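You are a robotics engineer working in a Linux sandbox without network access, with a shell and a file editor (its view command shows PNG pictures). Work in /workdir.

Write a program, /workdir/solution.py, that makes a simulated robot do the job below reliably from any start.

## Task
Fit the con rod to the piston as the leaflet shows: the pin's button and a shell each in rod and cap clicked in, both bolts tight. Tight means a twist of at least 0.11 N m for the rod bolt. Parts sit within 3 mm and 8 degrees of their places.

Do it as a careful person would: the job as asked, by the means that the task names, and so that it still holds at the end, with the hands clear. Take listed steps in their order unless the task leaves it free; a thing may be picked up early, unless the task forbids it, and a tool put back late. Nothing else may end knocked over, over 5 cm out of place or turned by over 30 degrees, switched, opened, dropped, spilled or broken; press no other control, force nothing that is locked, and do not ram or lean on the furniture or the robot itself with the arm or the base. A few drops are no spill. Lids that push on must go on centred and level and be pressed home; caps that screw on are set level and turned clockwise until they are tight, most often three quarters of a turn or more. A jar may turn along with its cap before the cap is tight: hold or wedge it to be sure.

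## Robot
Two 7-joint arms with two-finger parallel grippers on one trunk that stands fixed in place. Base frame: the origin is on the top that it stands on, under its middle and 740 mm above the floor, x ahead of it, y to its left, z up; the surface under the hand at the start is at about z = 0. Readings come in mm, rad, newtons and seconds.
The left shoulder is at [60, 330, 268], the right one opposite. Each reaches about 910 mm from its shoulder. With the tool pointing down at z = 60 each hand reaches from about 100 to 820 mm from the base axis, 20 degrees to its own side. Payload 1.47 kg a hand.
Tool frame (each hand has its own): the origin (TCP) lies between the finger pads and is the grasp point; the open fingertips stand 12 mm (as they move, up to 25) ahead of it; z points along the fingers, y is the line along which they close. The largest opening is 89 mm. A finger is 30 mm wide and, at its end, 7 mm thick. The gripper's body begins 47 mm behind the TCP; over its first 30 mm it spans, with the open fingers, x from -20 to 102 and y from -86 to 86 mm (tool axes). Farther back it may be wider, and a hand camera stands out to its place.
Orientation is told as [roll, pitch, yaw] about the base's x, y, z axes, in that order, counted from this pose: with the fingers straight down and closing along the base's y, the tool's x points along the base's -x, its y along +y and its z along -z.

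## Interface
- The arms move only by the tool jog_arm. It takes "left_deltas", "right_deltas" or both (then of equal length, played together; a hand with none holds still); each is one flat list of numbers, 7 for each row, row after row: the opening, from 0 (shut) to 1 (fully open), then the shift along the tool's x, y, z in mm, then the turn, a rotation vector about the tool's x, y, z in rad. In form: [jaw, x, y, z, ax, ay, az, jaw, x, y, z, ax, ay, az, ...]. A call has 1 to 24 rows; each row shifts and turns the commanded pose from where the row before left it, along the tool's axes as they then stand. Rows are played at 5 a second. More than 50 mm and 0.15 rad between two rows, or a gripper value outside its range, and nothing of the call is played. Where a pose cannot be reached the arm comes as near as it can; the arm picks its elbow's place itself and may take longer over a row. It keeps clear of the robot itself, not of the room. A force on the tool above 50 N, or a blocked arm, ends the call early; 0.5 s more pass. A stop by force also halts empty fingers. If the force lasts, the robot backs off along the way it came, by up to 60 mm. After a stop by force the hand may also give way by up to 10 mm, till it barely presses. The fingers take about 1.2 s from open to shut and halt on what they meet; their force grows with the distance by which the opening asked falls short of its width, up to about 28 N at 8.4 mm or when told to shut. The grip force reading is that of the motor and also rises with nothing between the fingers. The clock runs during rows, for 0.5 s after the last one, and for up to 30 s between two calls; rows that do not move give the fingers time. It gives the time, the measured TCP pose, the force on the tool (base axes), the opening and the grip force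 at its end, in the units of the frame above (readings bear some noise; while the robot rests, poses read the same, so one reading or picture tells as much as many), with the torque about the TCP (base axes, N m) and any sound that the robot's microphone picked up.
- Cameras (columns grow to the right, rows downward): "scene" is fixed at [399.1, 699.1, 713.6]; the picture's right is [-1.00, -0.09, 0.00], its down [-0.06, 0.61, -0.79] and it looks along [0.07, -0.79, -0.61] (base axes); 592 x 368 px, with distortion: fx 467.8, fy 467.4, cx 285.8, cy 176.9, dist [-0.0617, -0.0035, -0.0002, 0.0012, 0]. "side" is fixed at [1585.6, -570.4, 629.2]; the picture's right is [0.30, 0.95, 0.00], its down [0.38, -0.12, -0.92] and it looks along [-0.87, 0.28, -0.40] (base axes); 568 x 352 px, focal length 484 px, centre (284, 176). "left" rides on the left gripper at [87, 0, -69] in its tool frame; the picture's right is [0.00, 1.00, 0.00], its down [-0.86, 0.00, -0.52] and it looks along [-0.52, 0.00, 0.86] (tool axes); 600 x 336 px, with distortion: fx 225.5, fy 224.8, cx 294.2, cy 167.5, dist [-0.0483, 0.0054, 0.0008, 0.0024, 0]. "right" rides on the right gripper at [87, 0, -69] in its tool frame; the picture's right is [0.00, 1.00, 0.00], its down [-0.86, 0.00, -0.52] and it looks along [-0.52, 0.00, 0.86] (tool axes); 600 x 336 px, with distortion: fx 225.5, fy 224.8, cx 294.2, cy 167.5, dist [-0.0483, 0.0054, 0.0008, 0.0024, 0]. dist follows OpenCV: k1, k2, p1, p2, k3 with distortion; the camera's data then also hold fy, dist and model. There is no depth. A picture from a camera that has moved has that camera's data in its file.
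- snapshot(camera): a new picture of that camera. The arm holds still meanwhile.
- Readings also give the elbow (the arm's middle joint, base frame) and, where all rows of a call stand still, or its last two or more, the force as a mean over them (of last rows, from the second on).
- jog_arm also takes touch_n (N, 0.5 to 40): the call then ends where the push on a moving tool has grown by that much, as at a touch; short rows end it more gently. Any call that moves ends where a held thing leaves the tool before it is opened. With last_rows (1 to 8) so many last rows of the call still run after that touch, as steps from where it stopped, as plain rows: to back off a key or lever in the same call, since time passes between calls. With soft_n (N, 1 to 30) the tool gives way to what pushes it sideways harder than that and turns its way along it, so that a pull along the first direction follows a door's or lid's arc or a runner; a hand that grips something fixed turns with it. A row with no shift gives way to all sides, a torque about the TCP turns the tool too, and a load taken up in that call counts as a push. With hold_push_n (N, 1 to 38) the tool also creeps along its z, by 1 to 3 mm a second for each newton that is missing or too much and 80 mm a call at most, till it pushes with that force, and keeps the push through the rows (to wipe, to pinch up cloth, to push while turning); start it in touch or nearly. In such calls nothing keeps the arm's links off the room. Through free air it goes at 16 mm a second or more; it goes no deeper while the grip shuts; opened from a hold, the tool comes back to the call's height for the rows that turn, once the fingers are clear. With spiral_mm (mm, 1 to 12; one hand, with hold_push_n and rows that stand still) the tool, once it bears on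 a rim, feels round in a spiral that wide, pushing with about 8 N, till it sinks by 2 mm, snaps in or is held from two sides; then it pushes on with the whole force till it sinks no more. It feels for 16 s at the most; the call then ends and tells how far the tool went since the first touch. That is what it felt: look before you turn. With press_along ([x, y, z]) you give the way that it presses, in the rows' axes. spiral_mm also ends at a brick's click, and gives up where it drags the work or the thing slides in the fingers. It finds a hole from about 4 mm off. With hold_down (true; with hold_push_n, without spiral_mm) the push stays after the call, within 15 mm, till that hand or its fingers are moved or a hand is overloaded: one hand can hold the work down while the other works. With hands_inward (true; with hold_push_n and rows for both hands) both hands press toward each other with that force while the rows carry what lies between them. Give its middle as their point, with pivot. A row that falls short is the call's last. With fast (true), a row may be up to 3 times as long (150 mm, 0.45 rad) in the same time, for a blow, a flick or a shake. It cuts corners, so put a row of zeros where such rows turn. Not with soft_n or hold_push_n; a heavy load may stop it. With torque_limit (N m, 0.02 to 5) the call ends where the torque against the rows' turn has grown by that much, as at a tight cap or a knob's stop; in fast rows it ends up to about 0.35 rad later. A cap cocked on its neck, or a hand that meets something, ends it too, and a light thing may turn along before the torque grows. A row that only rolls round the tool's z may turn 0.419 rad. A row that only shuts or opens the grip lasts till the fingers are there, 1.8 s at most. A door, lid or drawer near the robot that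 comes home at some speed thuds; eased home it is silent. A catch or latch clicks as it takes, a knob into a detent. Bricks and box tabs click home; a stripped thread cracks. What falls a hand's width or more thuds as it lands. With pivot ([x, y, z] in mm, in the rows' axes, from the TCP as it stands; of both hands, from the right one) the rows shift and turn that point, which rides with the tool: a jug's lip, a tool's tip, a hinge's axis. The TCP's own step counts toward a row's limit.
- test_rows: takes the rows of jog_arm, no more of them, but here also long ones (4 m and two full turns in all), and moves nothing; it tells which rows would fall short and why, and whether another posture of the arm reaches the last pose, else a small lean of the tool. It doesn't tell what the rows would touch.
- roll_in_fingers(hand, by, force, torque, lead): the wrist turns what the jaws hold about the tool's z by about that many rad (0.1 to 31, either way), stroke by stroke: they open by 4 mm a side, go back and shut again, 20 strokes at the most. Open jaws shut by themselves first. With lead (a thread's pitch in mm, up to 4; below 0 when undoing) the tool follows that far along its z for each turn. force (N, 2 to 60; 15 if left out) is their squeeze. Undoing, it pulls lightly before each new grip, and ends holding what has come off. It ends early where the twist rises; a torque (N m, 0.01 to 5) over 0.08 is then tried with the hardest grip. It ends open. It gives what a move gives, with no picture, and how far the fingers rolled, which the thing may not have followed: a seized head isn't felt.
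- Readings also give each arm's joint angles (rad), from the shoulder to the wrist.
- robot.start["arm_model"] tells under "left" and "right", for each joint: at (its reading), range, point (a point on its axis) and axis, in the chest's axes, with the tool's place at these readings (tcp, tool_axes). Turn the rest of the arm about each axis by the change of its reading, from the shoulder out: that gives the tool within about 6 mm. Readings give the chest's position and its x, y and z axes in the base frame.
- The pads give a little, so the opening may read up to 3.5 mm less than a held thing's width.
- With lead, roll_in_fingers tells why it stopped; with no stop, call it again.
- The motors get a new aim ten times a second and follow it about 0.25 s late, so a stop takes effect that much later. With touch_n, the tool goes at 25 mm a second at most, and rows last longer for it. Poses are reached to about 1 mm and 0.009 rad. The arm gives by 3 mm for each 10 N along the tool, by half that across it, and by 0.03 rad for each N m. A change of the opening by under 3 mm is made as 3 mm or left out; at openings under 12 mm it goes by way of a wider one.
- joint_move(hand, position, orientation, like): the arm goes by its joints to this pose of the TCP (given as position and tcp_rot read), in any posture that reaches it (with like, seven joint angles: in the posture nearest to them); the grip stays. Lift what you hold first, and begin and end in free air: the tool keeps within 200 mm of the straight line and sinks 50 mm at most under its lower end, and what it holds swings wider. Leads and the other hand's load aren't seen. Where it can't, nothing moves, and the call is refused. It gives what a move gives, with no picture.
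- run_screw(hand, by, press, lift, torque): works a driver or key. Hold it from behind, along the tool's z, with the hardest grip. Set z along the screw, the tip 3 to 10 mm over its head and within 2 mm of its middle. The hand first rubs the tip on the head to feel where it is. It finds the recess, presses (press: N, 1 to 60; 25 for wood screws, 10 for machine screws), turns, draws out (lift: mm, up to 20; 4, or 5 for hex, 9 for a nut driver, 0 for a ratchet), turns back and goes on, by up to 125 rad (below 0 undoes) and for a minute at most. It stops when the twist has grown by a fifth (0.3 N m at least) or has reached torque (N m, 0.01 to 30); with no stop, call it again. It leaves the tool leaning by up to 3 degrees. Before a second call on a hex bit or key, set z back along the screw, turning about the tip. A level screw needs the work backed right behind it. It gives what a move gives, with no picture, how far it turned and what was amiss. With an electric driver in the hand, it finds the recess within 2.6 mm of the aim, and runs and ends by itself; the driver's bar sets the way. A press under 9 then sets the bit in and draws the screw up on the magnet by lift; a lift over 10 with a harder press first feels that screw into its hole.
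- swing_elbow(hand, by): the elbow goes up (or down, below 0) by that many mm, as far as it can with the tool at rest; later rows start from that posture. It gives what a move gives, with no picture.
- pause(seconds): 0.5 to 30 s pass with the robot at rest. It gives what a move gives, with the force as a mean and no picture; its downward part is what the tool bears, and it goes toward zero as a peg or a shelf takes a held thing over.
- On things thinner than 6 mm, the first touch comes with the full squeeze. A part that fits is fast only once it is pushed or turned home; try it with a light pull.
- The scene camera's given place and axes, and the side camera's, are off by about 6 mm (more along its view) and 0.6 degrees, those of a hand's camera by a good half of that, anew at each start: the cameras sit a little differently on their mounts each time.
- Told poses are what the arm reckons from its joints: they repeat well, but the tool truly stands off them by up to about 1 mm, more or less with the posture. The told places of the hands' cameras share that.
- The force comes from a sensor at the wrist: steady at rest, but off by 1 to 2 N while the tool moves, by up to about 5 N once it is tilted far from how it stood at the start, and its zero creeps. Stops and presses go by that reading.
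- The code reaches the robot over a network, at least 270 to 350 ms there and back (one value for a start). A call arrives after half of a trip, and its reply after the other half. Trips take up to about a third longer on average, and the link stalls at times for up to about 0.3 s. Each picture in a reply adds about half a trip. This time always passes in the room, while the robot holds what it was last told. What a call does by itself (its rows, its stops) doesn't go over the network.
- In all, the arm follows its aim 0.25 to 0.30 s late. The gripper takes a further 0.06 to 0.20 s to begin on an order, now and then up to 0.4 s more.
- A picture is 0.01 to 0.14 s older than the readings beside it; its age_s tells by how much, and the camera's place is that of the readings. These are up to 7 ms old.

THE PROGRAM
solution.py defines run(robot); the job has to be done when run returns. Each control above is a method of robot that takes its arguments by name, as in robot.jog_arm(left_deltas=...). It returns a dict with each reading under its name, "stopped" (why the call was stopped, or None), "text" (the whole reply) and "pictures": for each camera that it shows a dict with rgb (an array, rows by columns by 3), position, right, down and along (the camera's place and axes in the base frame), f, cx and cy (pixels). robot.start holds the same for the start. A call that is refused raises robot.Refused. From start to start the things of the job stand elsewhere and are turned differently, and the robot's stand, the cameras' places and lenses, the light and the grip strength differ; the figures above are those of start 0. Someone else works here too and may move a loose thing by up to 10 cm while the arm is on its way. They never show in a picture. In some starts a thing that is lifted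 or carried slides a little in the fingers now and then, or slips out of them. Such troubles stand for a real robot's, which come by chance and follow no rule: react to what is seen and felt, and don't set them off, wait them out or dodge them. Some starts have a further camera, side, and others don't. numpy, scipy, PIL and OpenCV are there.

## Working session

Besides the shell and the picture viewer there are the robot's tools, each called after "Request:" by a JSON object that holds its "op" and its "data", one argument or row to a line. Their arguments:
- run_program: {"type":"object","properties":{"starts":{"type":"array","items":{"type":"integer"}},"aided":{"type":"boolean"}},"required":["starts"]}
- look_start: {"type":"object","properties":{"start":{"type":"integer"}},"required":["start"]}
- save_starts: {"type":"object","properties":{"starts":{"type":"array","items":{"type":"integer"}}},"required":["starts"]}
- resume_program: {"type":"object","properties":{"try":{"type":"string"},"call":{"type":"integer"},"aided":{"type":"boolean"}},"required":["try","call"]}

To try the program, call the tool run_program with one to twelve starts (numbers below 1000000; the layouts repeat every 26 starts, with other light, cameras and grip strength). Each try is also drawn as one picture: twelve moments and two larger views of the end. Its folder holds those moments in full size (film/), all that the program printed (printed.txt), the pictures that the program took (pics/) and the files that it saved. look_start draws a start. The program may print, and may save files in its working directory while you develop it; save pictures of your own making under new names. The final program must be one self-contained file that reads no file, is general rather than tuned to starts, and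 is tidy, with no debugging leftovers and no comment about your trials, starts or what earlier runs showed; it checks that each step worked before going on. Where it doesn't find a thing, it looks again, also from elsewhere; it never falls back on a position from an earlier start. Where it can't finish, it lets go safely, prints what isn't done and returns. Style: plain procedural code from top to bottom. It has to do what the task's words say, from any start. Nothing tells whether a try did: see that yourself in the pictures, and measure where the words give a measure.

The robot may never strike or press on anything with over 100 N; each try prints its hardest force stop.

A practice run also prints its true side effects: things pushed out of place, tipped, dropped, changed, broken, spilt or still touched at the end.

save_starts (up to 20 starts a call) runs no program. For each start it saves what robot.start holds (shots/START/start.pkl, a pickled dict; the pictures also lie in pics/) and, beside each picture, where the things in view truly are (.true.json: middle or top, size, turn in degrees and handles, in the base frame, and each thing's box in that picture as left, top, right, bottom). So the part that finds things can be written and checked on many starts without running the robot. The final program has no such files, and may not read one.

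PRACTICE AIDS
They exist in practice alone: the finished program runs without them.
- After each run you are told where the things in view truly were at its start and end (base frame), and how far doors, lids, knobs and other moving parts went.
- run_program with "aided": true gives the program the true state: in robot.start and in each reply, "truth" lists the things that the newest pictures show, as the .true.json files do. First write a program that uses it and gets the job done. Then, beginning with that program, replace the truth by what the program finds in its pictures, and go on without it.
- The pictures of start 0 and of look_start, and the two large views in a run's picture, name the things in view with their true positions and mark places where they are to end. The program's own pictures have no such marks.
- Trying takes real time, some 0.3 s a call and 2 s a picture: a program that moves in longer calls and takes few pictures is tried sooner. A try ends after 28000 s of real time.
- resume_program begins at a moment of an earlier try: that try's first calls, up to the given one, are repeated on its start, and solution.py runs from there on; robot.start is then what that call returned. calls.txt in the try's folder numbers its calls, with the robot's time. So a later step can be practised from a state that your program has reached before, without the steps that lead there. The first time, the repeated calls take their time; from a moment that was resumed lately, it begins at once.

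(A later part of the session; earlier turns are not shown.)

```bash
cd /workdir && cat src/10_kin.py src/20_world.py src/30_motion.py
```

```text
import numpy as np
import cv2
from scipy.spatial.transform import Rotation
from scipy.spatial.distance import cdist
from scipy import ndimage

# ----------------------------------------------------------------------------------------------
# Geometry helpers. Poses are 4 x 4 matrices, lengths are in mm.
# ----------------------------------------------------------------------------------------------
EX, EY, EZ = np.eye(3)
DOWN = np.diag([-1.0, 1.0, -1.0])
HANDS = ("left", "right")
OTHER = {"left": "right", "right": "left"}
rad = np.radians
norm = np.linalg.norm


def unit(v):
    v = np.asarray(v, float)
    return v / np.maximum(norm(v, axis=-1, keepdims=True), 1e-12)


def rot(vector):
    return Rotation.from_rotvec(np.asarray(vector, float)).as_matrix()


def rotvec(R):
    return Rotation.from_matrix(R).as_rotvec()


def frame(p=(0, 0, 0), R=None):
    T = np.eye(4)
    T[:3, 3] = p
    if R is not None:
        T[:3, :3] = R
    return T


def shift(x=0.0, y=0.0, z=0.0):
    return frame((x, y, z))


def turn(axis, angle):
    return frame(R=rot(unit(axis) * angle))


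def inv(T):
    return frame(-T[:3, :3].T @ T[:3, 3], T[:3, :3].T)


def apply(T, points):
    return np.asarray(points, float) @ T[:3, :3].T + T[:3, 3]


def moved(T, offset):
    return frame(T[:3, 3] + offset, T[:3, :3])


def axes(z, y):
    """The rotation with this z axis whose y axis lies nearest to y."""
    z = unit(z)
    x = unit(np.cross(y, z))
    return np.stack([x, np.cross(z, x), z], axis=1)


def heading(angle):
    return np.array([np.cos(angle), np.sin(angle), 0.0])


def gap_between(A, B):
    return norm(A[:3, 3] - B[:3, 3]), norm(rotvec(A[:3, :3].T @ B[:3, :3]))


def blend(A, B, s):
    R = A[:3, :3] @ rot(s * rotvec(A[:3, :3].T @ B[:3, :3]))
    return frame((1 - s) * A[:3, 3] + s * B[:3, 3], R)


# ----------------------------------------------------------------------------------------------
# Arm kinematics. Joint vectors are in the right arm's sense; MIRROR converts the left arm's.
# ----------------------------------------------------------------------------------------------
MIRROR = {"left": np.array([-1.0, 1, -1, 1, -1, 1, -1]), "right": np.ones(7)}
SHOULDER = {"left": np.array([60.0, 330, 268]), "right": np.array([60.0, -330, 268])}
UPPER_ARM = np.array([52.5, 0, 293.0])
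FOREARM = np.array([-77.5, 0, 342.5])
WRIST = np.array([-76.0, 0, 246.8])
FLANGE_TO_TOOL = np.diag([-1.0, -1.0, 1.0])
Q_LOW = np.array([-3.054, -2.024, -3.054, -0.052, -3.054, -1.658, -3.054])
Q_HIGH = np.array([3.054, 2.059, 3.054, 3.159, 3.054, 3.106, 3.054])


def about(axis, angles):
    """Rotations about y (axis 1) or z (axis 2) for an array of angles."""
    c, s = np.cos(angles), np.sin(angles)
    R = np.zeros(np.shape(angles) + (3, 3))
    i, j = (2, 0) if axis == 1 else (0, 1)
    R[..., axis, axis] = 1
    R[..., i, i] = R[..., j, j] = c
    R[..., i, j], R[..., j, i] = -s, s
    return R


def links(hand, q):
    """Rotations and origins of the seven links for joint vectors q (n x 7); the last is the tool."""
    R, Rs = np.eye(3), []
    for i, axis in enumerate((2, 1, 2, 1, 2, 1, 2)):
        R = R @ about(axis, q[:, i])
        Rs.append(R)
    Rs[6] = Rs[6] @ FLANGE_TO_TOOL
    shoulder = np.broadcast_to(SHOULDER[hand], (len(q), 3))
    elbow = shoulder + Rs[2] @ UPPER_ARM
    wrist = elbow + Rs[3] @ FOREARM
    return Rs, [shoulder, shoulder, shoulder, elbow, wrist, wrist, wrist + Rs[5] @ WRIST]


def tool_pose(hand, q):
    Rs, ps = links(hand, np.asarray(q)[None])
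    return frame(ps[6][0], Rs[6][0])


def postures(hand, T, count=48):
    """All joint vectors that reach the tool pose T, sampled over the last joint."""
    q7 = np.linspace(Q_LOW[6] + 0.05, Q_HIGH[6] - 0.05, count)
    R6 = T[:3, :3] @ FLANGE_TO_TOOL @ about(2, -q7)
    reach = T[:3, 3] - R6 @ WRIST - SHOULDER[hand]
    a, b = norm(UPPER_ARM), norm(FOREARM)
    bend = (norm(reach, axis=1) ** 2 - a * a - b * b) / (2 * a * b)
    straight = np.arctan2(UPPER_ARM[0], UPPER_ARM[2]) - np.arctan2(FOREARM[0], FOREARM[2])
    q4 = straight + np.arccos(np.clip(bend, -1, 1))
    local = unit(UPPER_ARM + about(1, q4) @ FOREARM)
    lean = q4 - np.arctan2(local[:, 0], local[:, 2])
    w, y6 = unit(reach), R6[:, :, 1]
    along = np.sum(w * y6, axis=1)
    e1 = unit(y6 - along[:, None] * w)
    c = -along / np.tan(lean) / np.sqrt(np.maximum(1 - along ** 2, 1e-12))
    valid = (np.abs(bend) < 1) & (np.abs(c) < 1)
    found = []
    for side in (1, -1):
        n = c[:, None] * e1 + side * np.sqrt(np.maximum(1 - c * c, 0))[:, None] * np.cross(w, e1)
        R3 = np.stack([n, np.cross(w, n), w], axis=2) @ about(1, lean - q4)
        R56 = np.swapaxes(R3 @ about(1, q4), 1, 2) @ R6
        q5 = np.arctan2(-R56[:, 0, 1], R56[:, 1, 1])
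        q6 = np.arctan2(-R56[:, 2, 0], R56[:, 2, 2])
        for s in (1, -1):
            q1 = np.arctan2(s * R3[:, 1, 2], s * R3[:, 0, 2])
            q2 = s * np.arccos(np.clip(R3[:, 2, 2], -1, 1))
            q3 = np.arctan2(s * R3[:, 2, 1], -s * R3[:, 2, 0])
            found.append(np.stack([q1, q2, q3, q4, q5, q6, q7], axis=1)[valid])
    q = np.concatenate(found)
    return q[joint_room(q) > 0.03]


def joint_room(q):
    return np.minimum(q - Q_LOW, Q_HIGH - q).min(axis=-1)


def follow(hand, q, T):
    """Where the joints q (n x 7) go when the tool is led to a nearby pose T by the least motion."""
    for _ in range(3):
        Rs, ps = links(hand, q)
        spin = np.stack([Rs[i][:, :, a] for i, a in enumerate((2, 1, 2, 1, 2, 1, 2))], axis=1)
        arm = ps[6][:, None] - np.stack(ps, axis=1)
        J = np.swapaxes(np.concatenate([np.cross(spin, arm) / 300, spin], axis=2), 1, 2)
        twist = 0.5 * np.cross(Rs[6], T[:3, :3][None], axis=1).sum(axis=2)
        error = np.concatenate([(T[:3, 3] - ps[6]) / 300, twist], axis=1)
        step = np.linalg.solve(J @ np.swapaxes(J, 1, 2) + 1e-4 * np.eye(6), error[:, :, None])
        q = q + (np.swapaxes(J, 1, 2) @ step)[:, :, 0]
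    return q, norm(error, axis=1) < 0.004


# ----------------------------------------------------------------------------------------------
# What the arms must keep clear of. An obstacle is an upright rounded box: (pose, half size, radius).
# ----------------------------------------------------------------------------------------------
S = {}  # everything that is known about the robot and the bench during a run


def block(T, low, high):
    low, high = np.array(low, float), np.array(high, float)
    return T @ frame((low + high) / 2), np.abs(high - low) / 2, 0.0


def drum(T, radius, low, high):
    return T @ shift(z=(low + high) / 2), np.array([0, 0, (high - low) / 2]), float(radius)


def robot_obstacles():
    world, mast = np.eye(4), shift(-8, 0, 100) @ turn(EY, rad(-13))
    found = {"mast": [drum(world, 46, 0, 48), drum(world, 36, 48, 88), block(world, (-92, -24, 84), (72, 24, 110)),
                      drum(mast, 22, 0, 900), block(mast, (-60, -90, 640), (70, 90, 900))]}
    for hand in HANDS:
        foot = frame(SHOULDER[hand] * [1, 1, 0])
        found[hand + " pedestal"] = [drum(foot, 65, 0, 14), drum(foot, 47, 0, 215), block(foot, (-95, -15, 20), (0, 15, 60))]
    return found


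def bench_obstacles(F):
    """The fixture and what is fixed to the bench with it; F is the fixture's pose."""
    posts = [block(F, (-96, -57, 0), (96, 57, 11))] + [drum(F @ shift(s * 82, t * 43), 7, 0, 18) for s in (-1, 1) for t in (-1, 1)]
    for s in (-1, 1):
        posts += [block(F, (s * 56.5, -16, 0), (s * 71, 16, 171)), block(F, (s * 29.5, -16, 163), (s * 60, 16, 171)),
                  block(F, (s * 34, -16, 171), (s * 72, 16, 185))]
    piston = [drum(F, 50, 0, 22), drum(F, 42, 0, 35), block(F, (-30, -33, 0), (30, 42, 72)),
              block(F, (-42, -32, 0), (-25, 32, 78)), block(F, (25, -32, 0), (42, 32, 78))]
    holders = [block(F, (164, -94, 0), (196, -66, 21)), block(F, (180, 36, 0), (320, 64, 3)),
               drum(F @ shift(198, 50), 10, 0, 18), drum(F @ shift(250, 50), 9, 0, 36), drum(F @ shift(302, 50), 9, 0, 36),
               block(F, (-432, 32, 0), (-277, 48, 14))]
    return {"posts": posts, "piston": piston, "holders": holders, "wall": [block(F, (-1500, 535, -10), (1500, 700, 1500)), block(F, (-1500, 515, 500), (1500, 700, 1500))],
            "cartons": [block(F, (355, 360, 0), (900, 535, 75))]}


def distances(points, obstacles):
    """Signed distance from each point (... x 3) to the nearest of the obstacles."""
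    flat = points.reshape(-1, 3).astype(np.float32)
    nearest = np.full(len(flat), 200.0, np.float32)
    low, high = flat.min(axis=0), flat.max(axis=0)
    for T, half, radius in obstacles:
        span = np.abs(T[:3, :3]) @ (half + [radius, radius, 0]) + 110
        if np.any(T[:3, 3] - span > high) or np.any(T[:3, 3] + span < low):
            continue
        x, y, z = np.abs(T[:3, :3].T.astype(np.float32) @ (flat - T[:3, 3].astype(np.float32)).T) - half[:, None].astype(np.float32)
        side = np.hypot(np.maximum(x, 0), np.maximum(y, 0)) + np.minimum(np.maximum(x, y), 0) - radius
        nearest = np.minimum(nearest, np.hypot(np.maximum(side, 0), np.maximum(z, 0)) + np.minimum(np.maximum(side, z), 0))
    return nearest.reshape(points.shape[:-1])


def obstacles(skip=()):
    return [solid for name, solids in S["obstacles"].items() if name not in skip for solid in solids]


def tip(gap):
    """How far the fingertips stand ahead of the TCP at this opening."""
    return -30 + np.sqrt(55.0 ** 2 - (gap / 2 - 8.9) ** 2)


def gripper_balls(gap):
    """Balls (x, y, z, radius) in the tool frame that cover the gripper and its camera."""
    y, z = gap / 2, tip(gap)
    elbow = np.array([np.interp(gap, (0, 24, 89), (39, 49, 73)), np.interp(gap, (0, 24, 89), (-45, -50, -68))])
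    joint = np.array([y + 11, z - 46])
    balls = []
    for s in (-1, 1):
        balls += [(x, s * (y + 3.2), z - d, 3.2) for x in (-12, -4, 4, 12) for d in (3, 10, 18, 26, 35)]
        balls += [(x, s * (y + 8), z - d, 4) for x in (-6, 6) for d in (14, 23, 32)]
        balls += [(x, s * joint[0], joint[1], 8) for x in (-8, 8)]
        balls += [(0, s * p[0], p[1], 10) for p in (elbow, (2 * elbow + joint) / 3, (elbow + 2 * joint) / 3)]
        balls += [(x, s * 38, -60, 17) for x in (-5, 15)] + [(4, s * 27, -88, 31), (2, s * 18, -122, 37)]
        balls += [(-44, s * 9, d, 16) for d in (-92, -112)] + [(x, s * 7, d, 15) for x, d in ((88, -88), (96, -79))]
    balls += [(5, s * 12, -70, 26) for s in (-1, 1)]
    return np.array(balls + [(48, 0, -114, 10), (66, 0, -102, 10), (0, 0, -160, 41)], float)


ARM_BALLS = np.array([(0, 0, 0, -10, 54), (0, 0, 62, 0, 54), (1, 0, 55, 75, 56), (1, 0, 5, 135, 56), (2, 15, 0, 220, 54),
                      (3, 0, 40, 0, 56), (3, 0, -40, 0, 56), (3, -50, 0, 40, 58), (3, -77, 0, 105, 48), (3, -77, 0, 165, 45),
                      (4, 0, 0, -115, 46), (4, 0, 0, -60, 52), (5, 0, 22, 0, 46), (5, 0, -22, 0, 46), (5, -40, 0, 5, 46),
                      (5, -76, 0, 0, 44), (5, -76, 0, 45, 41)], float)


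def arm_balls(hand, q):
    """Centres of the balls that cover the arm at joint vectors q, and the tool's rotations and places."""
    Rs, ps = links(hand, q)
    side = np.array([1, MIRROR[hand][0], 1])
    return np.stack([ps[int(b[0])] + Rs[int(b[0])] @ (b[1:4] * side) for b in ARM_BALLS], axis=1), Rs[6], ps[6]


def whole_arm(hand):
    """Balls that cover an arm as it stands, with its gripper and what that holds."""
    centres, R, p = arm_balls(hand, joints(hand)[None])
    tool = tool_balls(hand)
    return np.concatenate([np.c_[centres[0], ARM_BALLS[:, 4]], np.c_[tool[:, :3] @ R[0].T + p[0], tool[:, 3]]])


def tool_balls(hand):
    """A coarse cover of the gripper as it is, with its load."""
    balls = gripper_balls(reading(hand, "finger_gap"))
    fingers = [(0, s * (reading(hand, "finger_gap") / 2 + 4), z, 19) for s in (-1, 1) for z in (12, -12)]
    return np.concatenate([balls[balls[:, 3] >= 10], fingers, S["held"][hand]["balls"] if hand in S["held"] else np.zeros((0, 4))])


def apart(centres, radii, balls):
    """Least gap between sets of balls (n x m x 3, m) and other balls (k x 4), for each of the n sets."""
    gaps = cdist(centres.reshape(-1, 3), balls[:, :3]) - balls[:, 3]
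    return (gaps.min(axis=1).reshape(centres.shape[:2]) - radii).min(axis=1)


def arm_room(hand, q, other=None):
    """Clearance of the links at joint vectors q from the bench, the rest of the robot and each other."""
    centres, R, p = arm_balls(hand, q)
    radii = ARM_BALLS[:, 4]
    room = np.minimum(distances(centres, obstacles([hand + " pedestal"])), centres[:, :, 2]) - radii
    room[:, :2] += 30
    own = np.minimum((distances(centres[:, 7:], S["obstacles"][hand + " pedestal"]) - radii[7:]).min(axis=1),
                     (distances(centres[:, 2:], S["obstacles"]["mast"] + S["obstacles"][OTHER[hand] + " pedestal"]) - radii[2:]).min(axis=1) - 26)
    hand_balls = np.array([(0, s * y, z, r) for s in (-1, 1) for y, z, r in ((32, 0, 28), (50, -66, 36))] + [(0, 0, -130, 50), (92, 0, -83, 24)], float)
    far = np.concatenate([centres[:, 10:], p[:, None] + hand_balls[:, :3] @ np.swapaxes(R, 1, 2)], axis=1)
    gaps = norm(far[:, :, None] - centres[:, None, :12], axis=3) - np.r_[radii[10:], hand_balls[:, 3]][:, None] - radii[:12]
    folded = np.minimum(gaps[:, :, :4].min(axis=(1, 2)) - 26, gaps[:, 7:, 4:].min(axis=(1, 2)) - 2)
    room = np.minimum(np.minimum(room.min(axis=1), own), folded)
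    if other is None:
        return room
    return np.minimum(room, apart(np.concatenate([centres, far[:, 7:]], axis=1), np.r_[radii, hand_balls[:, 3] + 10], other) - 26)


def tool_room(poses, balls, skip=(), other=None):
    """Clearance of balls that ride on the tool at these poses: from obstacles, and from the bench top."""
    poses = np.asarray(poses)
    centres = poses[:, None, :3, 3] + balls[:, :3] @ np.swapaxes(poses[:, :3, :3], 1, 2)
    room = (distances(centres, obstacles(skip)) - balls[:, 3]).min(axis=1)
    if other is not None:
        room = np.minimum(room, apart(centres, balls[:, 3], other))
    return room, (centres[:, :, 2] - balls[:, 3]).min(axis=1)


def reading(hand, name):
    return S["reply"][hand + "_" + name]


def joints(hand):
    return np.array(reading(hand, "joint angles")) * MIRROR[hand]


# ----------------------------------------------------------------------------------------------
# Moving the arms
# ----------------------------------------------------------------------------------------------
FULL_GAP = 89.0
RANDOM = np.random.default_rng(0)


class Trouble(Exception):
    """A step did not work and has to be looked at again."""


class Hopeless(Exception):
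    """A step cannot be done."""


def pose(hand):
    return frame(reading(hand, "position"), Rotation.from_euler("xyz", reading(hand, "tcp_rot")).as_matrix() @ DOWN)


def force(hand):
    return np.array(reading(hand, "contact_force"))


def call(name, **given):
    S["reply"] = getattr(S["robot"], name)(**given)
    S["heard"] += [line for line in S["reply"]["text"].splitlines() if line.startswith("heard")]
    for hand, held in list(S["held"].items()):
        if reading(hand, "finger_gap") < held["width"] - 7:
            del S["held"][hand]
            S["aim"][hand] = pose(hand)
            lose(held["kind"], apply(pose(hand) @ held["part"], MIDDLE[held["kind"]]))
            rest(1.0)
            raise Trouble(f"the {held['kind']} has left the fingers")
    return S["reply"]


def lose(kind, place):
    """Notes that a part has to be looked for around a place, lying any way."""
    S["dropped"].add(kind)
    S["last seen"][kind] = place


def rest(seconds=0.5):
    call("pause", seconds=seconds)


def commanded(hand):
    """The pose that the hand was last told, or the measured one if a stop has changed that."""
    aim, now = S["aim"][hand], pose(hand)
    off, askew = gap_between(aim, now)
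    return frame(aim[:3, 3] if off < 1.0 else now[:3, 3], aim[:3, :3] if askew < 0.011 else now[:3, :3])


def rows_between(hand, A, B, step, twist=0.12):
    distance, angle = gap_between(A, B)
    count = max(1, int(np.ceil(max(distance / step, angle / twist))))
    stations = [blend(A, B, s) for s in np.linspace(0, 1, count + 1)]
    steps = [inv(a) @ b for a, b in zip(stations, stations[1:])]
    return [np.r_[S["jaw"][hand], D[:3, 3], rotvec(D[:3, :3])] for D in steps]


def play(hand, rows, **options):
    """Plays rows and tells why they stopped, or None."""
    for first in range(0, len(rows), 24):
        stopped = call("jog_arm", **{hand + "_deltas": np.ravel(rows[first:first + 24]).tolist()}, **options)["stopped"]
        if stopped:
            S["aim"][hand] = pose(hand)
            return stopped
    return None


def line(hand, *poses, step=20.0, **options):
    """Leads the tool straight through the poses and tells why it stopped, or None."""
    path = [commanded(hand), *poses]
    S["aim"][hand] = poses[-1]
    return play(hand, [row for A, B in zip(path, path[1:]) for row in rows_between(hand, A, B, step)], **options)


def glide(hand, *poses, step=20.0, **options):
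    """A straight move through free air, which has to arrive."""
    stopped = line(hand, *poses, step=step, **options)
    if not stopped and gap_between(pose(hand), poses[-1])[0] > 1.5:
        stopped = line(hand, poses[-1], step=step, **options)
    if stopped or gap_between(pose(hand), poses[-1])[0] > 4:
        raise Trouble(f"the {hand} hand did not arrive ({stopped})")


def settle(hand, T, point=(0, 0, 0)):
    """Trims the hand's place until a point that rides on it stands where the pose T puts it."""
    for _ in range(2):
        error = apply(T, point) - apply(pose(hand), point)
        if not 0.35 < norm(error) < 4:
            return
        play(hand, [np.r_[S["jaw"][hand], error @ T[:3, :3], 0, 0, 0]])


def set_gap(hand, gap):
    """Drives the fingers to an opening and gives the opening that they came to."""
    S["jaw"][hand] = float(np.clip(gap / FULL_GAP, 0, 1))
    play(hand, [np.r_[S["jaw"][hand], np.zeros(6)]] * 2)
    return reading(hand, "finger_gap")


def dense(poses, step, twist):
    found = [poses[0]]
    for A, B in zip(poses, poses[1:]):
        distance, angle = gap_between(A, B)
        count = max(1, int(np.ceil(max(distance / step, angle / twist))))
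        found += [blend(A, B, s) for s in np.linspace(0, 1, count + 1)[1:]]
    return found


def travel(q, goal):
    """A measure of the joints' way from postures to a goal."""
    return np.abs(q - goal) @ [1, 1, 1, 1, 0.7, 0.8, 0.3]


def course(hand, poses, start=None, other=None, toward=None):
    """Costs and postures at the first pose from which the arm can lead the tool through all of them, best first.

    Ways with a part in the hand count most: the way here if it has one, or the way on toward a posture.
    From a given start, the arm may use up some of its margins."""
    other = S["parked"][OTHER[hand]] if other is None else other
    first = q = postures(hand, poses[0], 72) if start is None else start[None]
    cost = np.zeros(len(q))
    for T in dense(poses, 45, 0.25):
        if not len(q):
            break
        q, arrived = follow(hand, q, T)
        room, free = arm_room(hand, q, other), joint_room(q)
        strain = (2 * np.maximum(1 - room / 40, 0) ** 2 + 2 * np.maximum(1 - free / 0.45, 0) ** 2
                  + 3 * np.maximum(1.0 - q[:, 3], 0) + 3 * np.maximum(0.35 - np.abs(np.sin(q[:, 5])), 0)
                  + np.maximum(450 - links(hand, q)[1][3][:, 2], 0) / 120 + np.maximum(np.abs(q[:, [0, 2]]) - 1.6, 0).sum(axis=1))
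        good = arrived & (room > 0) & (free > 0.1) if start is None else arrived & (room > -12) & (free > 0.02)
        first, q, cost = first[good], q[good], np.maximum(cost, strain)[good]
    cost += (0.15 if hand in S["held"] else 0.04) * travel(first, joints(hand)) + (0 if toward is None else 0.15 * travel(first, toward))
    cost += max((SHOULDER[hand][1] - poses[0][1, 3]) / SHOULDER[hand][1] - 1, 0)
    order = np.argsort(cost)
    return cost[order], first[order]


def joint_path(hand, goal, leeway):
    """Joint vectors that lead from where the arm stands to the goal with room to spare, or None.

    The tool rises by no more than the leeway above the higher end, and keeps well over the bench if that is small."""
    other, balls = whole_arm(OTHER[hand]), tool_balls(hand)

    def rooms(q):
        Rs, ps = links(hand, q)
        poses = np.tile(np.eye(4), (len(q), 1, 1))
        poses[:, :3, :3], poses[:, :3, 3] = Rs[6], ps[6]
        room, height = tool_room(poses, balls, other=other)
        ease = np.minimum(100 * joint_room(q), (ps[3][:, 2] - 360) / 3)
        return np.c_[arm_room(hand, q, other), ease], np.minimum(room, height - S["unknown height"]), ps[6]

    ends = np.array([joints(hand), goal])
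    arm_ends, tool_ends, places = rooms(ends)
    edge = min(apply(inv(S["F"]), places)[:, 1].min() - 25, -100 - leeway / 2)

    def reach(a, b):
        """The share of the way from a to b that is free."""
        shares = np.linspace(0, 1, int(np.abs(b - a).max() / 0.035) + 2)
        q = a + shares[:, None] * (b - a)
        arm, tool, place = rooms(q)
        away = np.abs(q[:, None] - ends)[..., None]
        least = np.minimum(arm_ends + 100 * away[:, :, :4].max(axis=2), np.maximum(arm_ends, 0) + 15 * away.max(axis=2))
        bad = np.any(arm < np.minimum(least.min(axis=1) - 1, 22), axis=1)
        bad |= tool < np.minimum((tool_ends - 2 + 0.2 * cdist(place, places)).min(axis=1), 35)
        bad |= (place[:, 2] > places[:, 2].max() + leeway) | (apply(inv(S["F"]), place)[:, 1] < edge)
        return shares[max(bad.argmax() - 3, 0)] if bad.any() else 1.0

    trees = [[[q]] for q in ends]
    for tree in trees:
        for _ in range(4):
            q = tree[-1][-1]
            raised, arrived = follow(hand, q[None], moved(tool_pose(hand, q), 60 * EZ))
            if arrived[0] and joint_room(raised[0]) > 0.03 and reach(q, raised[0]) == 1:
                tree.append(tree[-1] + [raised[0]])
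    path = next((a + b[::-1] for a in trees[0] for b in trees[1] if reach(a[-1], b[-1]) == 1), None)
    for attempt in range(500):
        if path:
            break
        aim = ends[0] + RANDOM.uniform() * (ends[1] - ends[0]) + RANDOM.normal(size=7) * (0.5 + attempt / 200)
        aim, grown = np.clip(aim, Q_LOW + 0.25, Q_HIGH - 0.25), {}
        for side in (attempt % 2, 1 - attempt % 2):
            branch = min(trees[side], key=lambda b: norm(b[-1] - aim))
            share = reach(branch[-1], aim)
            if share == 0:
                break
            aim = branch[-1] + share * (aim - branch[-1])
            grown[side] = branch + [aim]
            trees[side].append(grown[side])
        if len(grown) == 2 and share == 1:
            path = grown[0] + grown[1][-2::-1]
    short = path and [path[0]]
    while path and len(path) > 1:
        path = path[next(i for i in range(len(path) - 1, 0, -1) if i == 1 or reach(path[0], path[i]) == 1):]
        short.append(path[0])
    return lowered(hand, short, reach) if short and hand in S["held"] else short


def lowered(hand, path, reach):
    """A path with its middle brought down to the level of its lower end where that is free, so that a part is carried low."""
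    nodes = [path[0]]
    for a, b in zip(path, path[1:]):
        nodes += list(np.linspace(a, b, int(gap_between(tool_pose(hand, a), tool_pose(hand, b))[0] / 170) + 2)[1:])
    level = min(tool_pose(hand, q)[2, 3] for q in (path[0], path[-1]))
    for i in list(range(1, len(nodes) - 1)) * 5:
        T = tool_pose(hand, nodes[i])
        q, arrived = follow(hand, nodes[i][None], moved(T, -40 * EZ))
        if T[2, 3] > level + 25 and arrived[0] and reach(nodes[i - 1], q[0]) == 1 and reach(q[0], nodes[i + 1]) == 1:
            nodes[i] = q[0]
    return nodes


def euler(T):
    R = T[:3, :3] @ DOWN
    yaw = np.arctan2(R[1, 0], R[0, 0])
    R = rot(-yaw * EZ) @ R
    return [float(a) for a in (np.arctan2(-R[1, 2], R[1, 1]), np.arctan2(-R[2, 0], R[0, 0]), yaw)]


def joint_move(hand, q):
    S["aim"][hand] = T = tool_pose(hand, q)
    return call("joint_move", hand=hand, position=T[:3, 3].tolist(), orientation=euler(T), like=(q * MIRROR[hand]).tolist())["stopped"]


def swing(hand, a, b):
    """One straight stretch in joint space, in pieces that the robot takes as they are. An arm that is stopped backs off."""
    if np.max(np.abs(b - a) * [1, 1, 1, 1, 1, 1, 0.5]) < 0.7:
        try:
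            stopped = joint_move(hand, b)
            if stopped:
                joint_move(hand, a)
                raise Trouble(f"the {hand} arm was stopped on its way ({stopped})")
            return norm(np.subtract(*arm_balls(hand, np.array([joints(hand), b]))[0]), axis=1).max() < 50 and np.abs(joints(hand) - b).max() < 0.6
        except S["robot"].Refused:
            if np.abs(b - a).max() < 0.12:
                return False
    return swing(hand, a, (a + b) / 2) and swing(hand, (a + b) / 2, b)


def go(hand, choices):
    """Takes the arm through free air to the first of these postures that it finds a way to."""
    for leeway in (130, 260, 2000) if hand in S["held"] else (2000,):
        for goal in choices[:12:3]:
            path = joint_path(hand, goal, leeway)
            if path and all(swing(hand, a, b) for a, b in zip(path, path[1:]) if np.abs(b - a).max() > 0.004):
                return
    raise Trouble(f"the {hand} arm found no way")


def arm_cover(hand, q):
    """Balls that cover an arm and its open gripper in a posture."""
    centres, R, p = arm_balls(hand, q[None])
    tool = np.array([(0, s * 45, -25, 50) for s in (-1, 1)] + [(0, 0, -110, 65), (90, 0, -83, 28)], float)
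    return np.concatenate([np.c_[centres[0], ARM_BALLS[:, 4]], np.c_[tool[:, :3] @ R[0].T + p[0], tool[:, 3]]])


def choose_parking():
    """For each arm a posture in which it keeps out of the other's way."""
    S["parked"] = {hand: arm_cover(hand, joints(hand))[:2] for hand in HANDS}
    S["parking"] = {}
    busy = np.array([S["F"][:2, 3], (300, 0)])
    for hand in HANDS:
        found = []
        for angle in rad(np.arange(-150, 151, 30)):
            T = frame(SHOULDER[hand] + 260 * heading(angle) + 170 * EZ, rot(angle * EZ) @ DOWN)
            if tool_room([T], gripper_balls(FULL_GAP))[0][0] > 30:
                cost, q = course(hand, [T])
                found += [(c + 4 * np.exp(-cdist(arm_cover(hand, p)[4:, :2], busy) / 250).mean(axis=0).sum(), p) for c, p in zip(cost[:8], q)]
        S["parking"][hand] = np.array([p for _, p in sorted(found, key=lambda entry: entry[0])])
    S["parked"] = {hand: arm_cover(hand, S["parking"][hand][0]) for hand in HANDS}


def park(hand):
    if np.abs(joints(hand) - S["parking"][hand][0]).max() > 0.3:
        go(hand, S["parking"][hand])


def take_up(option):
    """Brings a hand to the first pose of an option, with the other arm out of the way."""
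    hand = option["hand"]
    if OTHER[hand] not in S["held"]:
        park(OTHER[hand])
    go(hand, option["postures"])
    return hand
```

```bash
cd /workdir && cat src/58_grasp.py src/60_handle.py
```

```text
# ----------------------------------------------------------------------------------------------
# Choosing a hand and a hold
# ----------------------------------------------------------------------------------------------
def holds(point, closing, lead, depth, width, tilts, fits=True, cost=0.0, margin=8.0):
    """Ways to hold a part: dicts with its pose in the tool frame, and whether it can be fitted from there.

    The fingers close along `closing` on `width`, and come at `point` along `lead`, tilted about the closing
    axis. Their foremost edge or corner ends `depth` beyond that point. All this is in the part's frame.
    The tilts come in the order of preference."""
    found = []
    for rank, tilt in enumerate(tilts):
        for side in SIDES:
            R = axes(rot(closing * rad(tilt)) @ lead, side * closing)
            way = lead @ R
            share = np.clip(way[0] / 0.35, -1, 1)
            corner = np.array([13 * share, 0, tip(width) - 2])
            ahead = 2 + 13 * abs(way[0]) * (1 - abs(share))
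            tool = frame(np.asarray(point) + lead * (depth - ahead) - R @ corner, R)
            found.append({"part": inv(tool), "pad": corner - 5 * EZ, "width": width, "open": min(width + 2 * margin, FULL_GAP),
                          "fits": fits, "cost": cost + 0.25 * rank})
    return found


def fingertips(point, tilts=(0,), closing=EX):
    """Ways to set shut fingers on a point of a part."""
    return holds(point, closing, -EZ, 0, 0, tilts, margin=0)


def spins(count):
    return [turn(EZ, a) for a in np.arange(count) * 2 * np.pi / count]


def rolled(found, angles):
    """The same holds further round a ring."""
    return [{**hold, "part": hold["part"] @ turn(EY, rad(angle)), "cost": hold["cost"] + abs(angle) / 20} for angle in angles for hold in found]


SHELL_HOLDS = (rolled(holds((0, 0, -25.1), EY, -EZ, -2.5, 22, (0,)), (0, 18, -18))
               + holds((0, 0, 0), EX, -EZ, 12, 50, (0, 20), False, 0.3) + holds((0, -12, 0), EX, -EZ, 20, 50, (45,), False, 0.5)
               + holds((0, -5, 0), EX, EZ, -1.5, 50, (-60,), False, 0.5))
CAP_HOLDS = (rolled(holds((0, 0, 32.5), EY, -EZ, 12, 24, (0,)), (0, 15, -15)) + holds((32, 0, 0), EY, EZ, 16, 24, (0,), False)
             + holds((27, 0, 0), EY, EZ, 20, 24, (25, -25, 45, -45), False, 0.3) + holds((BOLT_SPAN + 2, 0, 17), EZ, EY, 9, 34, (0, 30, -30), False, 1))
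HOLDS = {"rod": holds((0, 0, -78), EX, EY, 9.5, 26.5, (-30, -42, -18, -7), margin=5) + holds((0, 0, -55), EX, EY, 9.5, 29, (10, 28), False),
         "pin": holds((0, 4, 31.3), EX, -EZ, 15, 23.8, (65, 78, 50, 90)),
         "button": holds((0, 0, 20), EX, -EZ, 6.8, 23.8, (45, 58, 32, 75, 90)) + holds((0, 0, 0), EX, EZ, 8, 11, (0, 25), False)
         + holds((0, 0, 20), EX, -EZ, 8, 23.8, (0,), False),
         "dowel": holds((0, 0, 8), EX, -EZ, 6.5, 12, (0,)) + holds((0, -4, 8), EX, -EZ, 8.3, 12, (22,), cost=0.7)
         + holds((0, 0, 14), EX, -EY, 4.5, 12, (0,), cost=1) + holds((0, 0, 0), EX, -EY, 4.5, 12, (0, 40), False)
         + holds((0, 0, 0), EZ, -EY, 4.5, 16, (0, 40), False),
         "copper shell": SHELL_HOLDS, "bright shell": SHELL_HOLDS, "cap": CAP_HOLDS, "lined cap": CAP_HOLDS,
         "bolt": holds((0, 0, 7), EX, -EY, 6, 16, (35, 22, 48, 10)) + holds((0, 0, 0), EX, -EY, 6, 16, (-15, -35), False)}
SPINS = {kind: spins(12 if kind in ("pin", "button", "dowel", "bolt") else 2) for kind in HOLDS}
SAME = {kind: SPINS[kind] + [UPSIDE_DOWN @ G for G in SPINS[kind] if kind in ("pin", "dowel")] for kind in HOLDS}

ASSEMBLY = ("piston", "rod", "lined cap", "loose cap 0")  # what the fingers may touch at a seat

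# The way of each part into its seat, in the seat's frame: from where it is aimed to where it is let go.
SHELL_WAY = [shift(z=38), shift(z=2.7)]
WAYS = {"rod": [shift(0, -90, 45), shift(z=45), shift()], "pin": [shift(z=72), shift(z=21)], "button": [shift(z=20), shift(z=0.5)],
        "dowel": [shift(z=20), shift()], "copper shell": SHELL_WAY, "bright shell": SHELL_WAY, "lined cap": [shift(z=24), shift()],
        "bolt": [shift(z=58), shift(z=21)]}


def cover_balls(kind, X):
    """Balls that cover a part at the pose X."""
    cells, member = np.unique(np.round((POINTS[kind] - MIDDLE[kind]) / 18), axis=0, return_inverse=True)
    groups = [apply(X, POINTS[kind][member.ravel() == i]) for i in range(len(cells))]
    return np.array([[*group.mean(axis=0), norm(group - group.mean(axis=0), axis=1).max()] for group in groups])


def passage(poses, gaps, skip):
    """A cost for leading the gripper through the poses with these openings; infinite if it does not fit.

    The fingers may touch the obstacles that are named in skip."""
    stations = np.array(dense(poses, 12, 0.1))
    balls = np.concatenate([gripper_balls(gap) for gap in gaps])
    fingers = balls[:, 3] < 5
    near, low = tool_room(stations, balls[fingers], skip)
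    if near.min() < 0.5 or low.min() < 0.8:
        return np.inf
    own = distances(stations[:, None, :3, 3] + balls[:, :3] @ np.swapaxes(stations[:, :3, :3], 1, 2), sum(robot_obstacles().values(), []))
    wide = min(np.min(tool_room(stations, balls[~fingers])), np.min(own - balls[:, 3]) - 5)
    return 1.5 * max(1 - near.min() / 6, 0) ** 2 + 2.5 * max(1 - wide / 18, 0) ** 2 if wide > 1.5 else np.inf


def cheapest(options, hands=HANDS, toward=None):
    """The best of options (dicts with poses and a cost) with the hand for it and its postures, or None.

    The more often a step has failed, the more chance has a say, so that it is not tried the same way again."""
    best = None
    options = [{**option, "cost": option["cost"] + RANDOM.uniform(0, 0.6 * max(S["failures"] - 1, 0))} for option in options]
    for option in sorted(options, key=lambda o: o["cost"]):
        if option["cost"] + 0.3 >= (best["cost"] if best else np.inf):
            break
        for hand in hands:
            cost, q = course(hand, option["poses"], toward=toward)
            if len(q) and (not best or option["cost"] + cost[0] < best["cost"]):
                best = {**option, "cost": option["cost"] + cost[0], "postures": q, "hand": hand}
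    return best


def pick_options(part, hold):
    """Ways to take a part from the bench with a hold: the poses for a first look, for a second one and for the grasp."""
    found = []
    for G in SAME[part["kind"]]:
        grasp = part["T"] @ G @ inv(hold["part"])
        too_low = max(1.5 - tool_room([grasp], gripper_balls(hold["width"])[:20])[1][0], 0)
        if grasp[2, 2] > -0.45 or abs(grasp[2, 1]) > 0.55 or too_low > min(hold["width"] / 4, 6):
            continue
        grasp = moved(grasp, too_low * EZ)
        for back, opening, extra in ((EZ, hold["open"], 0), (-grasp[:3, 2], hold["open"], 0.3), (EZ, hold["width"] + 7, 1)):
            poses = [moved(grasp, 50 * back + 60 * EZ), moved(grasp, 50 * back), grasp]
            cost = passage(poses, (opening, hold["width"]), [part["name"]])
            if cost < np.inf:
                found.append({"poses": poses, "hold": hold, "open": opening, "T": part["T"] @ G, "cost": cost + extra + 3 * abs(grasp[2, 1])})
            if cost < 0.5:
                break
    return found


def place_options(seat, turns, way, hold, touched=()):
    """Ways to lead what a hold has along its way into a seat: a pose further out, the poses of that way, and the retreat."""
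    found, skip = [], [*ASSEMBLY, *touched]
    for G in turns:
        poses = [seat @ G @ station @ inv(hold["part"]) for station in way]
        if poses[0][2, 2] > 0.1:
            continue
        leave = poses[-1] @ shift(z=-55)
        cost = passage([poses[-1], leave], [hold["open"]], skip)
        for first in (moved(poses[0], 55 * EZ), poses[0] @ shift(z=-55)) if cost < np.inf else ():
            more = passage([first, *poses], [hold["width"]], skip)
            if more < np.inf:
                found.append({"poses": [first, *poses, leave], "hold": hold, "turn": G, "cost": max(cost, more)})
            if more < 0.5:
                break
    return found


def swaps(kind, giving):
    """The holds that the other hand can take while one has a part: (cost, number of the hold, its pose in the first tool's frame)."""
    own = np.concatenate([gripper_balls(gap) for gap in (giving["width"], giving["width"] + 8)])
    found = []
    for number, hold in enumerate(HOLDS[kind] if kind in ("pin", "button", "lined cap") else []):
        balls = np.concatenate([gripper_balls(gap) for gap in (hold["width"], hold["open"])])
        poses = np.array([giving["part"] @ G @ inv(hold["part"]) for G in SAME[kind]])
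        poses = poses[poses[:, 2, 2] < 0.3]
        if len(poses):
            centres = poses[:, None, :3, 3] + balls[:, :3] @ np.swapaxes(poses[:, :3, :3], 1, 2)
            room = np.min([apart(centres - back * poses[:, None, :3, 2], balls[:, 3], own) for back in (0, 12)], axis=0)
            found += [(4 + 2 * max(1 - r / 8, 0) ** 2 + 0.5 * (1 + T[2, 2]), number, T) for r, T in zip(room, poses) if r > 1.0]
    return found


def prospects(kind, seat):
    """For each hand and hold, what it would cost to get a part from there into its seat, with two handovers at most,
    and the posture for that if it needs none."""
    found = {}
    for number, hold in enumerate(HOLDS[kind]):
        options = place_options(seat, SPINS[kind], WAYS[kind], hold) if hold["fits"] else []
        for hand in HANDS:
            best = cheapest(options, [hand])
            found[hand, number] = (best["cost"] + hold["cost"], best["postures"][0]) if best else (np.inf, None)
    offers = [swaps(kind, hold) for hold in HOLDS[kind]]
    for _ in range(2):
        found = {(hand, number): min([found[hand, number]] + [(HOLDS[kind][number]["cost"] + cost + found[OTHER[hand], other][0], None)
                                                              for cost, other, _ in offers[number]], key=lambda entry: entry[0])
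                 for hand, number in found}
    return found


def plan_pick(part, onward):
    """The best way to take a part, given the prospects from there on."""
    best, options = None, {}
    for (hand, number), (later, toward) in sorted(onward.items(), key=lambda entry: entry[1][0]):
        if later + 0.5 >= (best["cost"] if best else np.inf):
            break
        if number not in options:
            options[number] = pick_options(part, HOLDS[part["kind"]][number])
        option = cheapest(options[number], [hand], toward)
        if option and (not best or option["cost"] + later < best["cost"]):
            best = {**option, "cost": option["cost"] + later, "later": later}
    return best


# ----------------------------------------------------------------------------------------------
# Taking, passing on and putting down
# ----------------------------------------------------------------------------------------------
def known(kind):
    """The loose part of this kind that was seen best, or None."""
    return max((part for part in S["loose"] if part["kind"] == kind), key=lambda part: part["score"], default=None)


def find(kind):
    """A loose part of this kind; if none is known, it is looked for where it was last, and then all over the bench."""
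    grid = [apply(S["F"], (u, v, 0)) for v in (-130, 40, 210) for u in (-110, 110, -330, 330, -520, 500)]
    last = S["last seen"].get(kind)
    if last is not None:
        grid = [last * [1, 1, 0] + 70 * heading(angle) for angle in (0, np.pi)] + sorted(grid, key=lambda spot: norm(spot - last))
    for spot in grid:
        if known(kind):
            break
        review(tour([spot], 300), spot, 260)
    if not known(kind):
        raise Hopeless(f"the {kind} is nowhere to be seen")
    S["last seen"][kind] = centre(known(kind))
    return known(kind)


def set_held(hand, kind, hold, X):
    S["held"][hand] = {**hold, "kind": kind, "meant": hold.get("meant", hold["part"]), "part": X, "balls": cover_balls(kind, X)}


def let_go(hand, opening):
    set_gap(hand, opening)
    S["held"].pop(hand, None)


def lie_in_fingers(views, held):
    """The pose of a held part in these views, which have the same tool pose, and whether it has slid."""
    tool, model = views[0]["tool"], SHAPES[held["kind"]]
    T, pad = tool @ held["part"], apply(tool, held["pad"])
    R = axes(pad - views[0]["camera"][:3, 3], tool[:3, 1])
    same, quality = fit(views, model, T, freedoms(pad, R, (0.4, 0.3, 0.15), (0.5, 0.8, 0.5)), search=False)
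    if quality > 0.55:
        return same, False
    depth = 1.0 if held["kind"] in ("rod", "cap", "lined cap", "copper shell", "bright shell") else 0.25
    other, better = max((fit(views, model, T, freedoms(pad, R, (slide, 0.3, slide * depth), (0.7, 2, 0.7))) for slide in (1.5, 4, 4)), key=lambda found: found[1])
    return (other, True) if better > max(quality + 0.08, 0.25) else (same, False)


def examine(hand):
    """Takes a picture and finds in it how the part lies in the fingers; gives the view, with the part as part of the gripper.

    A slide is believed only if it still shows together with a second picture, which has another background."""
    view, held, here = look(hand), S["held"][hand], commanded(hand)
    T, slid = lie_in_fingers([view], held)
    if slid:
        glide(hand, here @ shift(z=-25))
        T, slid = lie_in_fingers([view, {**look(hand), "camera": view["camera"], "gripper": view["gripper"]}], held)
        glide(hand, here)
    set_held(hand, held["kind"], held, inv(view["tool"]) @ T)
    view["gripper"] = view["gripper"] + placed(T, PRISMS[held["kind"]])
    return view


def nearest_pick(hand, part, option, stage):
    """The same pick for a part that was seen anew, from the pose at which the hand stands."""
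    options = sorted(pick_options(part, option["hold"]), key=lambda o: norm(o["poses"][stage] - option["poses"][stage]) + 10 * o["cost"]
                     + 200 * gap_between(o["poses"][2], option["poses"][2])[1]) if part else []
    if not options or np.any(np.greater(gap_between(options[0]["poses"][stage], pose(hand)), (25, 0.35))):
        raise Trouble("the part is not where it was")
    if not len(course(hand, [pose(hand)] + options[0]["poses"][1:], joints(hand))[0]):
        raise Trouble("the part is out of this posture's reach")
    return options[0]


def update(part):
    set_loose([part if other["name"] == part["name"] else other for other in S["loose"]])
    return next(other for other in S["loose"] if other["T"] is part["T"])


def take(part, option):
    """Looks at a part twice on the way down, grips it and lifts it."""
    kind, hand, hold = part["kind"], take_up(option), option["hold"]
    set_gap(hand, option["open"])
    views = [look(hand)]
    review(views, centre(part), 130)
    part = min((p for p in S["loose"] if p["kind"] == kind), key=lambda p: norm(centre(p) - centre(part)), default=None)
    part = part and update(identify(views, part) or part)
    option = nearest_pick(hand, part, option, 0)
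    glide(hand, option["poses"][1])
    views.append(read_bench(look(hand)))
    still = judge(views[1:], part)
    if still and (still["score"] < 0.12 or norm(centre(still) - centre(part)) > 5):
        review(views[1:], centre(part), 130)
        glide(hand, option["poses"][0])
        raise Trouble(f"the {kind} is not where it was")
    part = update(identify(views, part) or part)
    option = nearest_pick(hand, part, option, 1)
    above, near, grasp = option["poses"]
    if abs(reading(hand, "finger_gap") - option["open"]) > 3:
        set_gap(hand, option["open"])
    glide(hand, near)
    line(hand, blend(near, grasp, 0.7), grasp, step=4, touch_n=5)
    if gap_between(pose(hand), grasp)[0] > 3 or abs(set_gap(hand, 0) - hold["width"] + 1) > 5:
        set_gap(hand, option["open"])
        line(hand, near, above)
        set_loose([p for p in S["loose"] if p["name"] != part["name"]])
        lose(kind, centre(part))
        raise Trouble(f"the fingers did not get hold of the {kind}")
    X = inv(pose(hand)) @ option["T"]
    set_held(hand, kind, hold, moved(X, (hold["part"][1, 3] - X[1, 3]) * EY))
    set_loose([p for p in S["loose"] if p["name"] != part["name"]])
    glide(hand, moved(grasp, 12 * EZ), near, blend(near, above, 0.3), step=12)
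    examine(hand)


def near_edge(spot):
    """How far a spot lies within the strip along the bench's front edge, from which a part may roll off."""
    return max(BENCH_LOW[1] + 170 - apply(inv(S["F"]), spot)[1], 0)


def lying(kind, rest, spot, angle=0.0):
    T = turn(EZ, angle) @ RESTS[kind][rest][0]
    return {"kind": kind, "rest": rest, "name": "", "score": 0.3, "T": moved(T, (spot - apply(T, MIDDLE[kind])) * [1, 1, 0])}


def detours(kind, onward):
    """For each way to lay a part on the bench, how often it must then be turned over until a hold leads on to its seat,
    and the prospects of each hand and hold by way of the bench."""
    takes = {rest: {number for number, hold in enumerate(HOLDS[kind]) if pick_options(lying(kind, rest, apply(S["F"], (0, -3000, 0))), hold)}
             for rest, (T, _, _) in enumerate(RESTS[kind]) if apply(T, POINTS[kind])[:, 2].min() < 3}
    leading, turns = {number for (_, number), (cost, _) in onward.items() if cost < np.inf}, {}
    for count in range(3):
        turns = {**{rest: count for rest in takes if takes[rest] & leading}, **turns}
        leading = leading.union(*[takes[rest] for rest in turns])
    return turns, {(hand, number): (HOLDS[kind][number]["cost"] + 5 * min((turns[rest] for rest in turns if number in takes[rest]), default=np.inf), None)
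                   for hand, number in onward}


def put_down(hand, onward=None):
    """Lays what a hand holds on a free spot of the bench, from which it can be taken toward its seat if that is asked."""
    held, kind = S["held"][hand], S["held"][hand]["kind"]
    spots = [apply(S["F"], (u, v, 0)) for u in np.arange(-420, 421, 70) for v in np.arange(-170, 250, 70)]
    spots = [spot for spot in spots if distances(np.array([spot + 10 * EZ, spot + 90 * EZ]), obstacles()).min() > SIZE[kind] + 55]
    spots.sort(key=lambda spot: norm(spot - (360, 0, 0)) + 0.5 * norm(spot - S["F"][:3, 3]) + 2 * near_edge(spot))
    turns, by_bench = detours(kind, onward or {(hand, number): (0, None) for number in range(len(HOLDS[kind]))})
    best = None
    for rest in sorted(turns, key=lambda rest: (turns[rest], RESTS[kind][rest][2])):
        for count, spot in enumerate(spots[:8]):
            for angle in rad(np.arange(0, 360, 60)):
                part = lying(kind, rest, spot, angle)
                option = cheapest(pick_options(part, held), [hand])
                again = option and (plan_pick(part, by_bench if turns[rest] else onward) if onward else {"cost": 0.0})
                if again and (not best or option["cost"] + again["cost"] < best[0]):
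                    best = option["cost"] + again["cost"], option, part
            if best and best[0] < 2 + 1.5 * count + 5 * turns[rest]:
                break
        if best:
            break
    else:
        raise Hopeless(f"there is no way to put the {kind} down")
    _, option, part = best
    go(hand, option["postures"]) if OTHER[hand] in S["held"] else take_up(option)
    examine(hand)
    above, near, grasp = (T @ held["part"] @ inv(S["held"][hand]["part"]) for T in option["poses"])
    line(hand, near, moved(grasp, -4 * EZ), step=4, touch_n=4)
    let_go(hand, option["open"])
    glide(hand, moved(pose(hand), near[:3, 3] - grasp[:3, 3]), above)
    set_loose(S["loose"] + [part])


def drag_clear(part):
    """Draws a part that no hand can take toward free bench, with shut fingertips set on top of it."""
    kind, others = part["kind"], obstacles([part["name"]])
    points = apply(part["T"], POINTS[kind][:300])
    top = min(points[points[:, 2] > points[:, 2].max() - 2], key=lambda point: norm(point - centre(part)))
    options = []
    for way in (70 * heading(angle) for angle in rad(np.arange(0, 360, 30))):
        room = distances(points + np.linspace(0, 1, 8)[:, None, None] * way, others).min(axis=1)
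        cost = max(4 - room[-1] / 25, 0) + norm(top + way - (380, 0, 0)) / 100 + near_edge(top + way) / 30
        for tips in fingertips((0, 0, 0), (0, 25, 45)) if room.min() > min(room[0], 0) - 1 else ():
            for on in (frame(top) @ G @ inv(tips["part"]) for G in spins(8)):
                poses = [moved(on, 100 * EZ), moved(on, 12 * EZ), on, moved(on, way), moved(on, way + 80 * EZ)]
                options.append({"poses": poses, "cost": cost + tips["cost"]})
    options = [{**o, "cost": o["cost"] + passage(o["poses"], [0], [part["name"]])} for o in sorted(options, key=lambda o: o["cost"])[:200]]
    option = cheapest(options)
    set_loose([p for p in S["loose"] if option or p["name"] != part["name"]])
    if option:
        set_gap(option["hand"], 0)
        hand, (_, near, on, there, away) = take_up(option), option["poses"]
        seen = judge([read_bench(look(hand))], part)
        if not seen or seen["score"] > 0.12:
            glide(hand, near)
            line(hand, moved(on, -8 * EZ), step=2, touch_n=3)
            play(hand, rows_between(hand, on, there, 3), hold_push_n=4, press_along=(-EZ @ on[:3, :3]).tolist())
            S["aim"][hand] = pose(hand)
            glide(hand, moved(pose(hand), away[:3, 3] - there[:3, 3]))
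        set_loose([p for p in S["loose"] if p["name"] != part["name"]])
    lose(kind, centre(part))


def hand_over(giver, hold, relative):
    """Passes a part in mid-air to the other hand, which takes it at this pose in the giver's tool frame."""
    taker, held = OTHER[giver], S["held"][giver]
    inward = {hand: unit((0.25, -np.sign(SHOULDER[hand][1]), -0.5)) for hand in HANDS}
    attitudes = Rotation.random(1500, RANDOM).as_matrix()
    attitudes = attitudes[np.argsort(-attitudes[:, :, 2] @ inward[giver] - attitudes @ relative[:3, 2] @ inward[taker])[:40]]
    spots = sorted(((x, y, z) for x in (270, 360, 480) for y in (-130, 0, 130) for z in (170, 260, 380)),
                   key=lambda spot: spot[2] + abs(spot[1]) + 3 * max(200 - norm(spot[:2] - S["F"][:2, 3]), 0) + 3 * near_edge(spot))
    best = None
    for count, (R, spot) in enumerate((R, spot) for spot in spots for R in attitudes):
        if best and best[0] < 1 + count / 40:
            break
        giving, taking = [frame(spot, R), frame(spot, R) @ shift(z=-70)], [frame(spot, R) @ relative @ shift(z=z) for z in (-75, 0)]
        cost = passage(giving, [held["open"]], ()) + passage(taking, [hold["open"]], ())
        first, mine = course(giver, giving) if cost < np.inf else ([], [])
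        second, theirs = course(taker, taking, other=arm_cover(giver, mine[0])[:len(ARM_BALLS)]) if len(mine) else ([], [])
        if len(theirs) and (not best or cost + first[0] + second[0] < best[0]):
            best = cost + first[0] + second[0], mine, theirs
    if not best:
        raise Trouble("the hands found no place to meet")
    take_up({"hand": giver, "postures": best[1]})
    examine(giver)
    set_gap(taker, hold["open"])
    go(taker, best[2])
    kind, G = held["kind"], inv(held["part"]) @ relative @ hold["part"]
    T = pose(giver) @ S["held"][giver]["part"]
    for back in (75, 35):
        glide(taker, T @ G @ inv(hold["part"]) @ shift(z=-back))
        seen, quality = fit([look(taker)], SHAPES[kind], T, freedoms(apply(T, MIDDLE[kind]), np.eye(3), (1.2, 1.2, 1.2), (1, 1, 1)))
        T = seen if quality > 0.25 else T
    grasp = T @ G @ inv(hold["part"])
    glide(taker, grasp @ shift(z=-25))
    line(taker, grasp, step=4, touch_n=5)
    if gap_between(pose(taker), grasp)[0] > 3 or abs(set_gap(taker, 0) - hold["width"] + 1) > 5:
        set_gap(taker, hold["open"])
        line(taker, grasp @ shift(z=-90))
        raise Trouble(f"the {taker} hand did not get hold of the {kind}")
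    set_held(taker, kind, hold, inv(pose(taker)) @ T @ G)
    let_go(giver, held["width"] + 8)
    glide(giver, commanded(giver) @ shift(z=-70), step=12)
    park(giver)
    examine(taker)


def fetch(kind, seat):
    """Gets a part into a hand that can lead it into its seat, and gives the way to do that."""
    onward = prospects(kind, seat)
    for _ in range(6):
        hand = next(iter(S["held"]), None)
        if not hand:
            part = find(kind)
            option = plan_pick(part, onward)
            if not option or option["cost"] - option["later"] > 4.5:
                aside = plan_pick(part, detours(kind, onward)[1])
                option = aside if aside and (not option or aside["cost"] + 4.5 < option["cost"] - option["later"]) else option
            if not option:
                drag_clear(part)
                raise Trouble(f"the {kind} lay where no hand could take it")
            take(part, option)
            continue
        held = S["held"][hand]
        slide = held["part"] @ inv(held["meant"])
        good = held["fits"] and norm(apply(slide, held["pad"]) - held["pad"]) < 6 and norm(rotvec(slide[:3, :3])) < 0.35
        direct = cheapest(place_options(seat, SPINS[kind], WAYS[kind], held), [hand]) if good else None
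        cost, number, relative = min(((c + onward[OTHER[hand], n][0], n, T) for c, n, T in swaps(kind, held)), key=lambda o: o[0], default=(np.inf,) * 3)
        if direct and direct["cost"] < cost + 1:
            return direct
        if cost < np.inf:
            hand_over(hand, HOLDS[kind][number], relative)
        else:
            put_down(hand, onward)
    raise Trouble(f"the {kind} did not come into a good hold")
```

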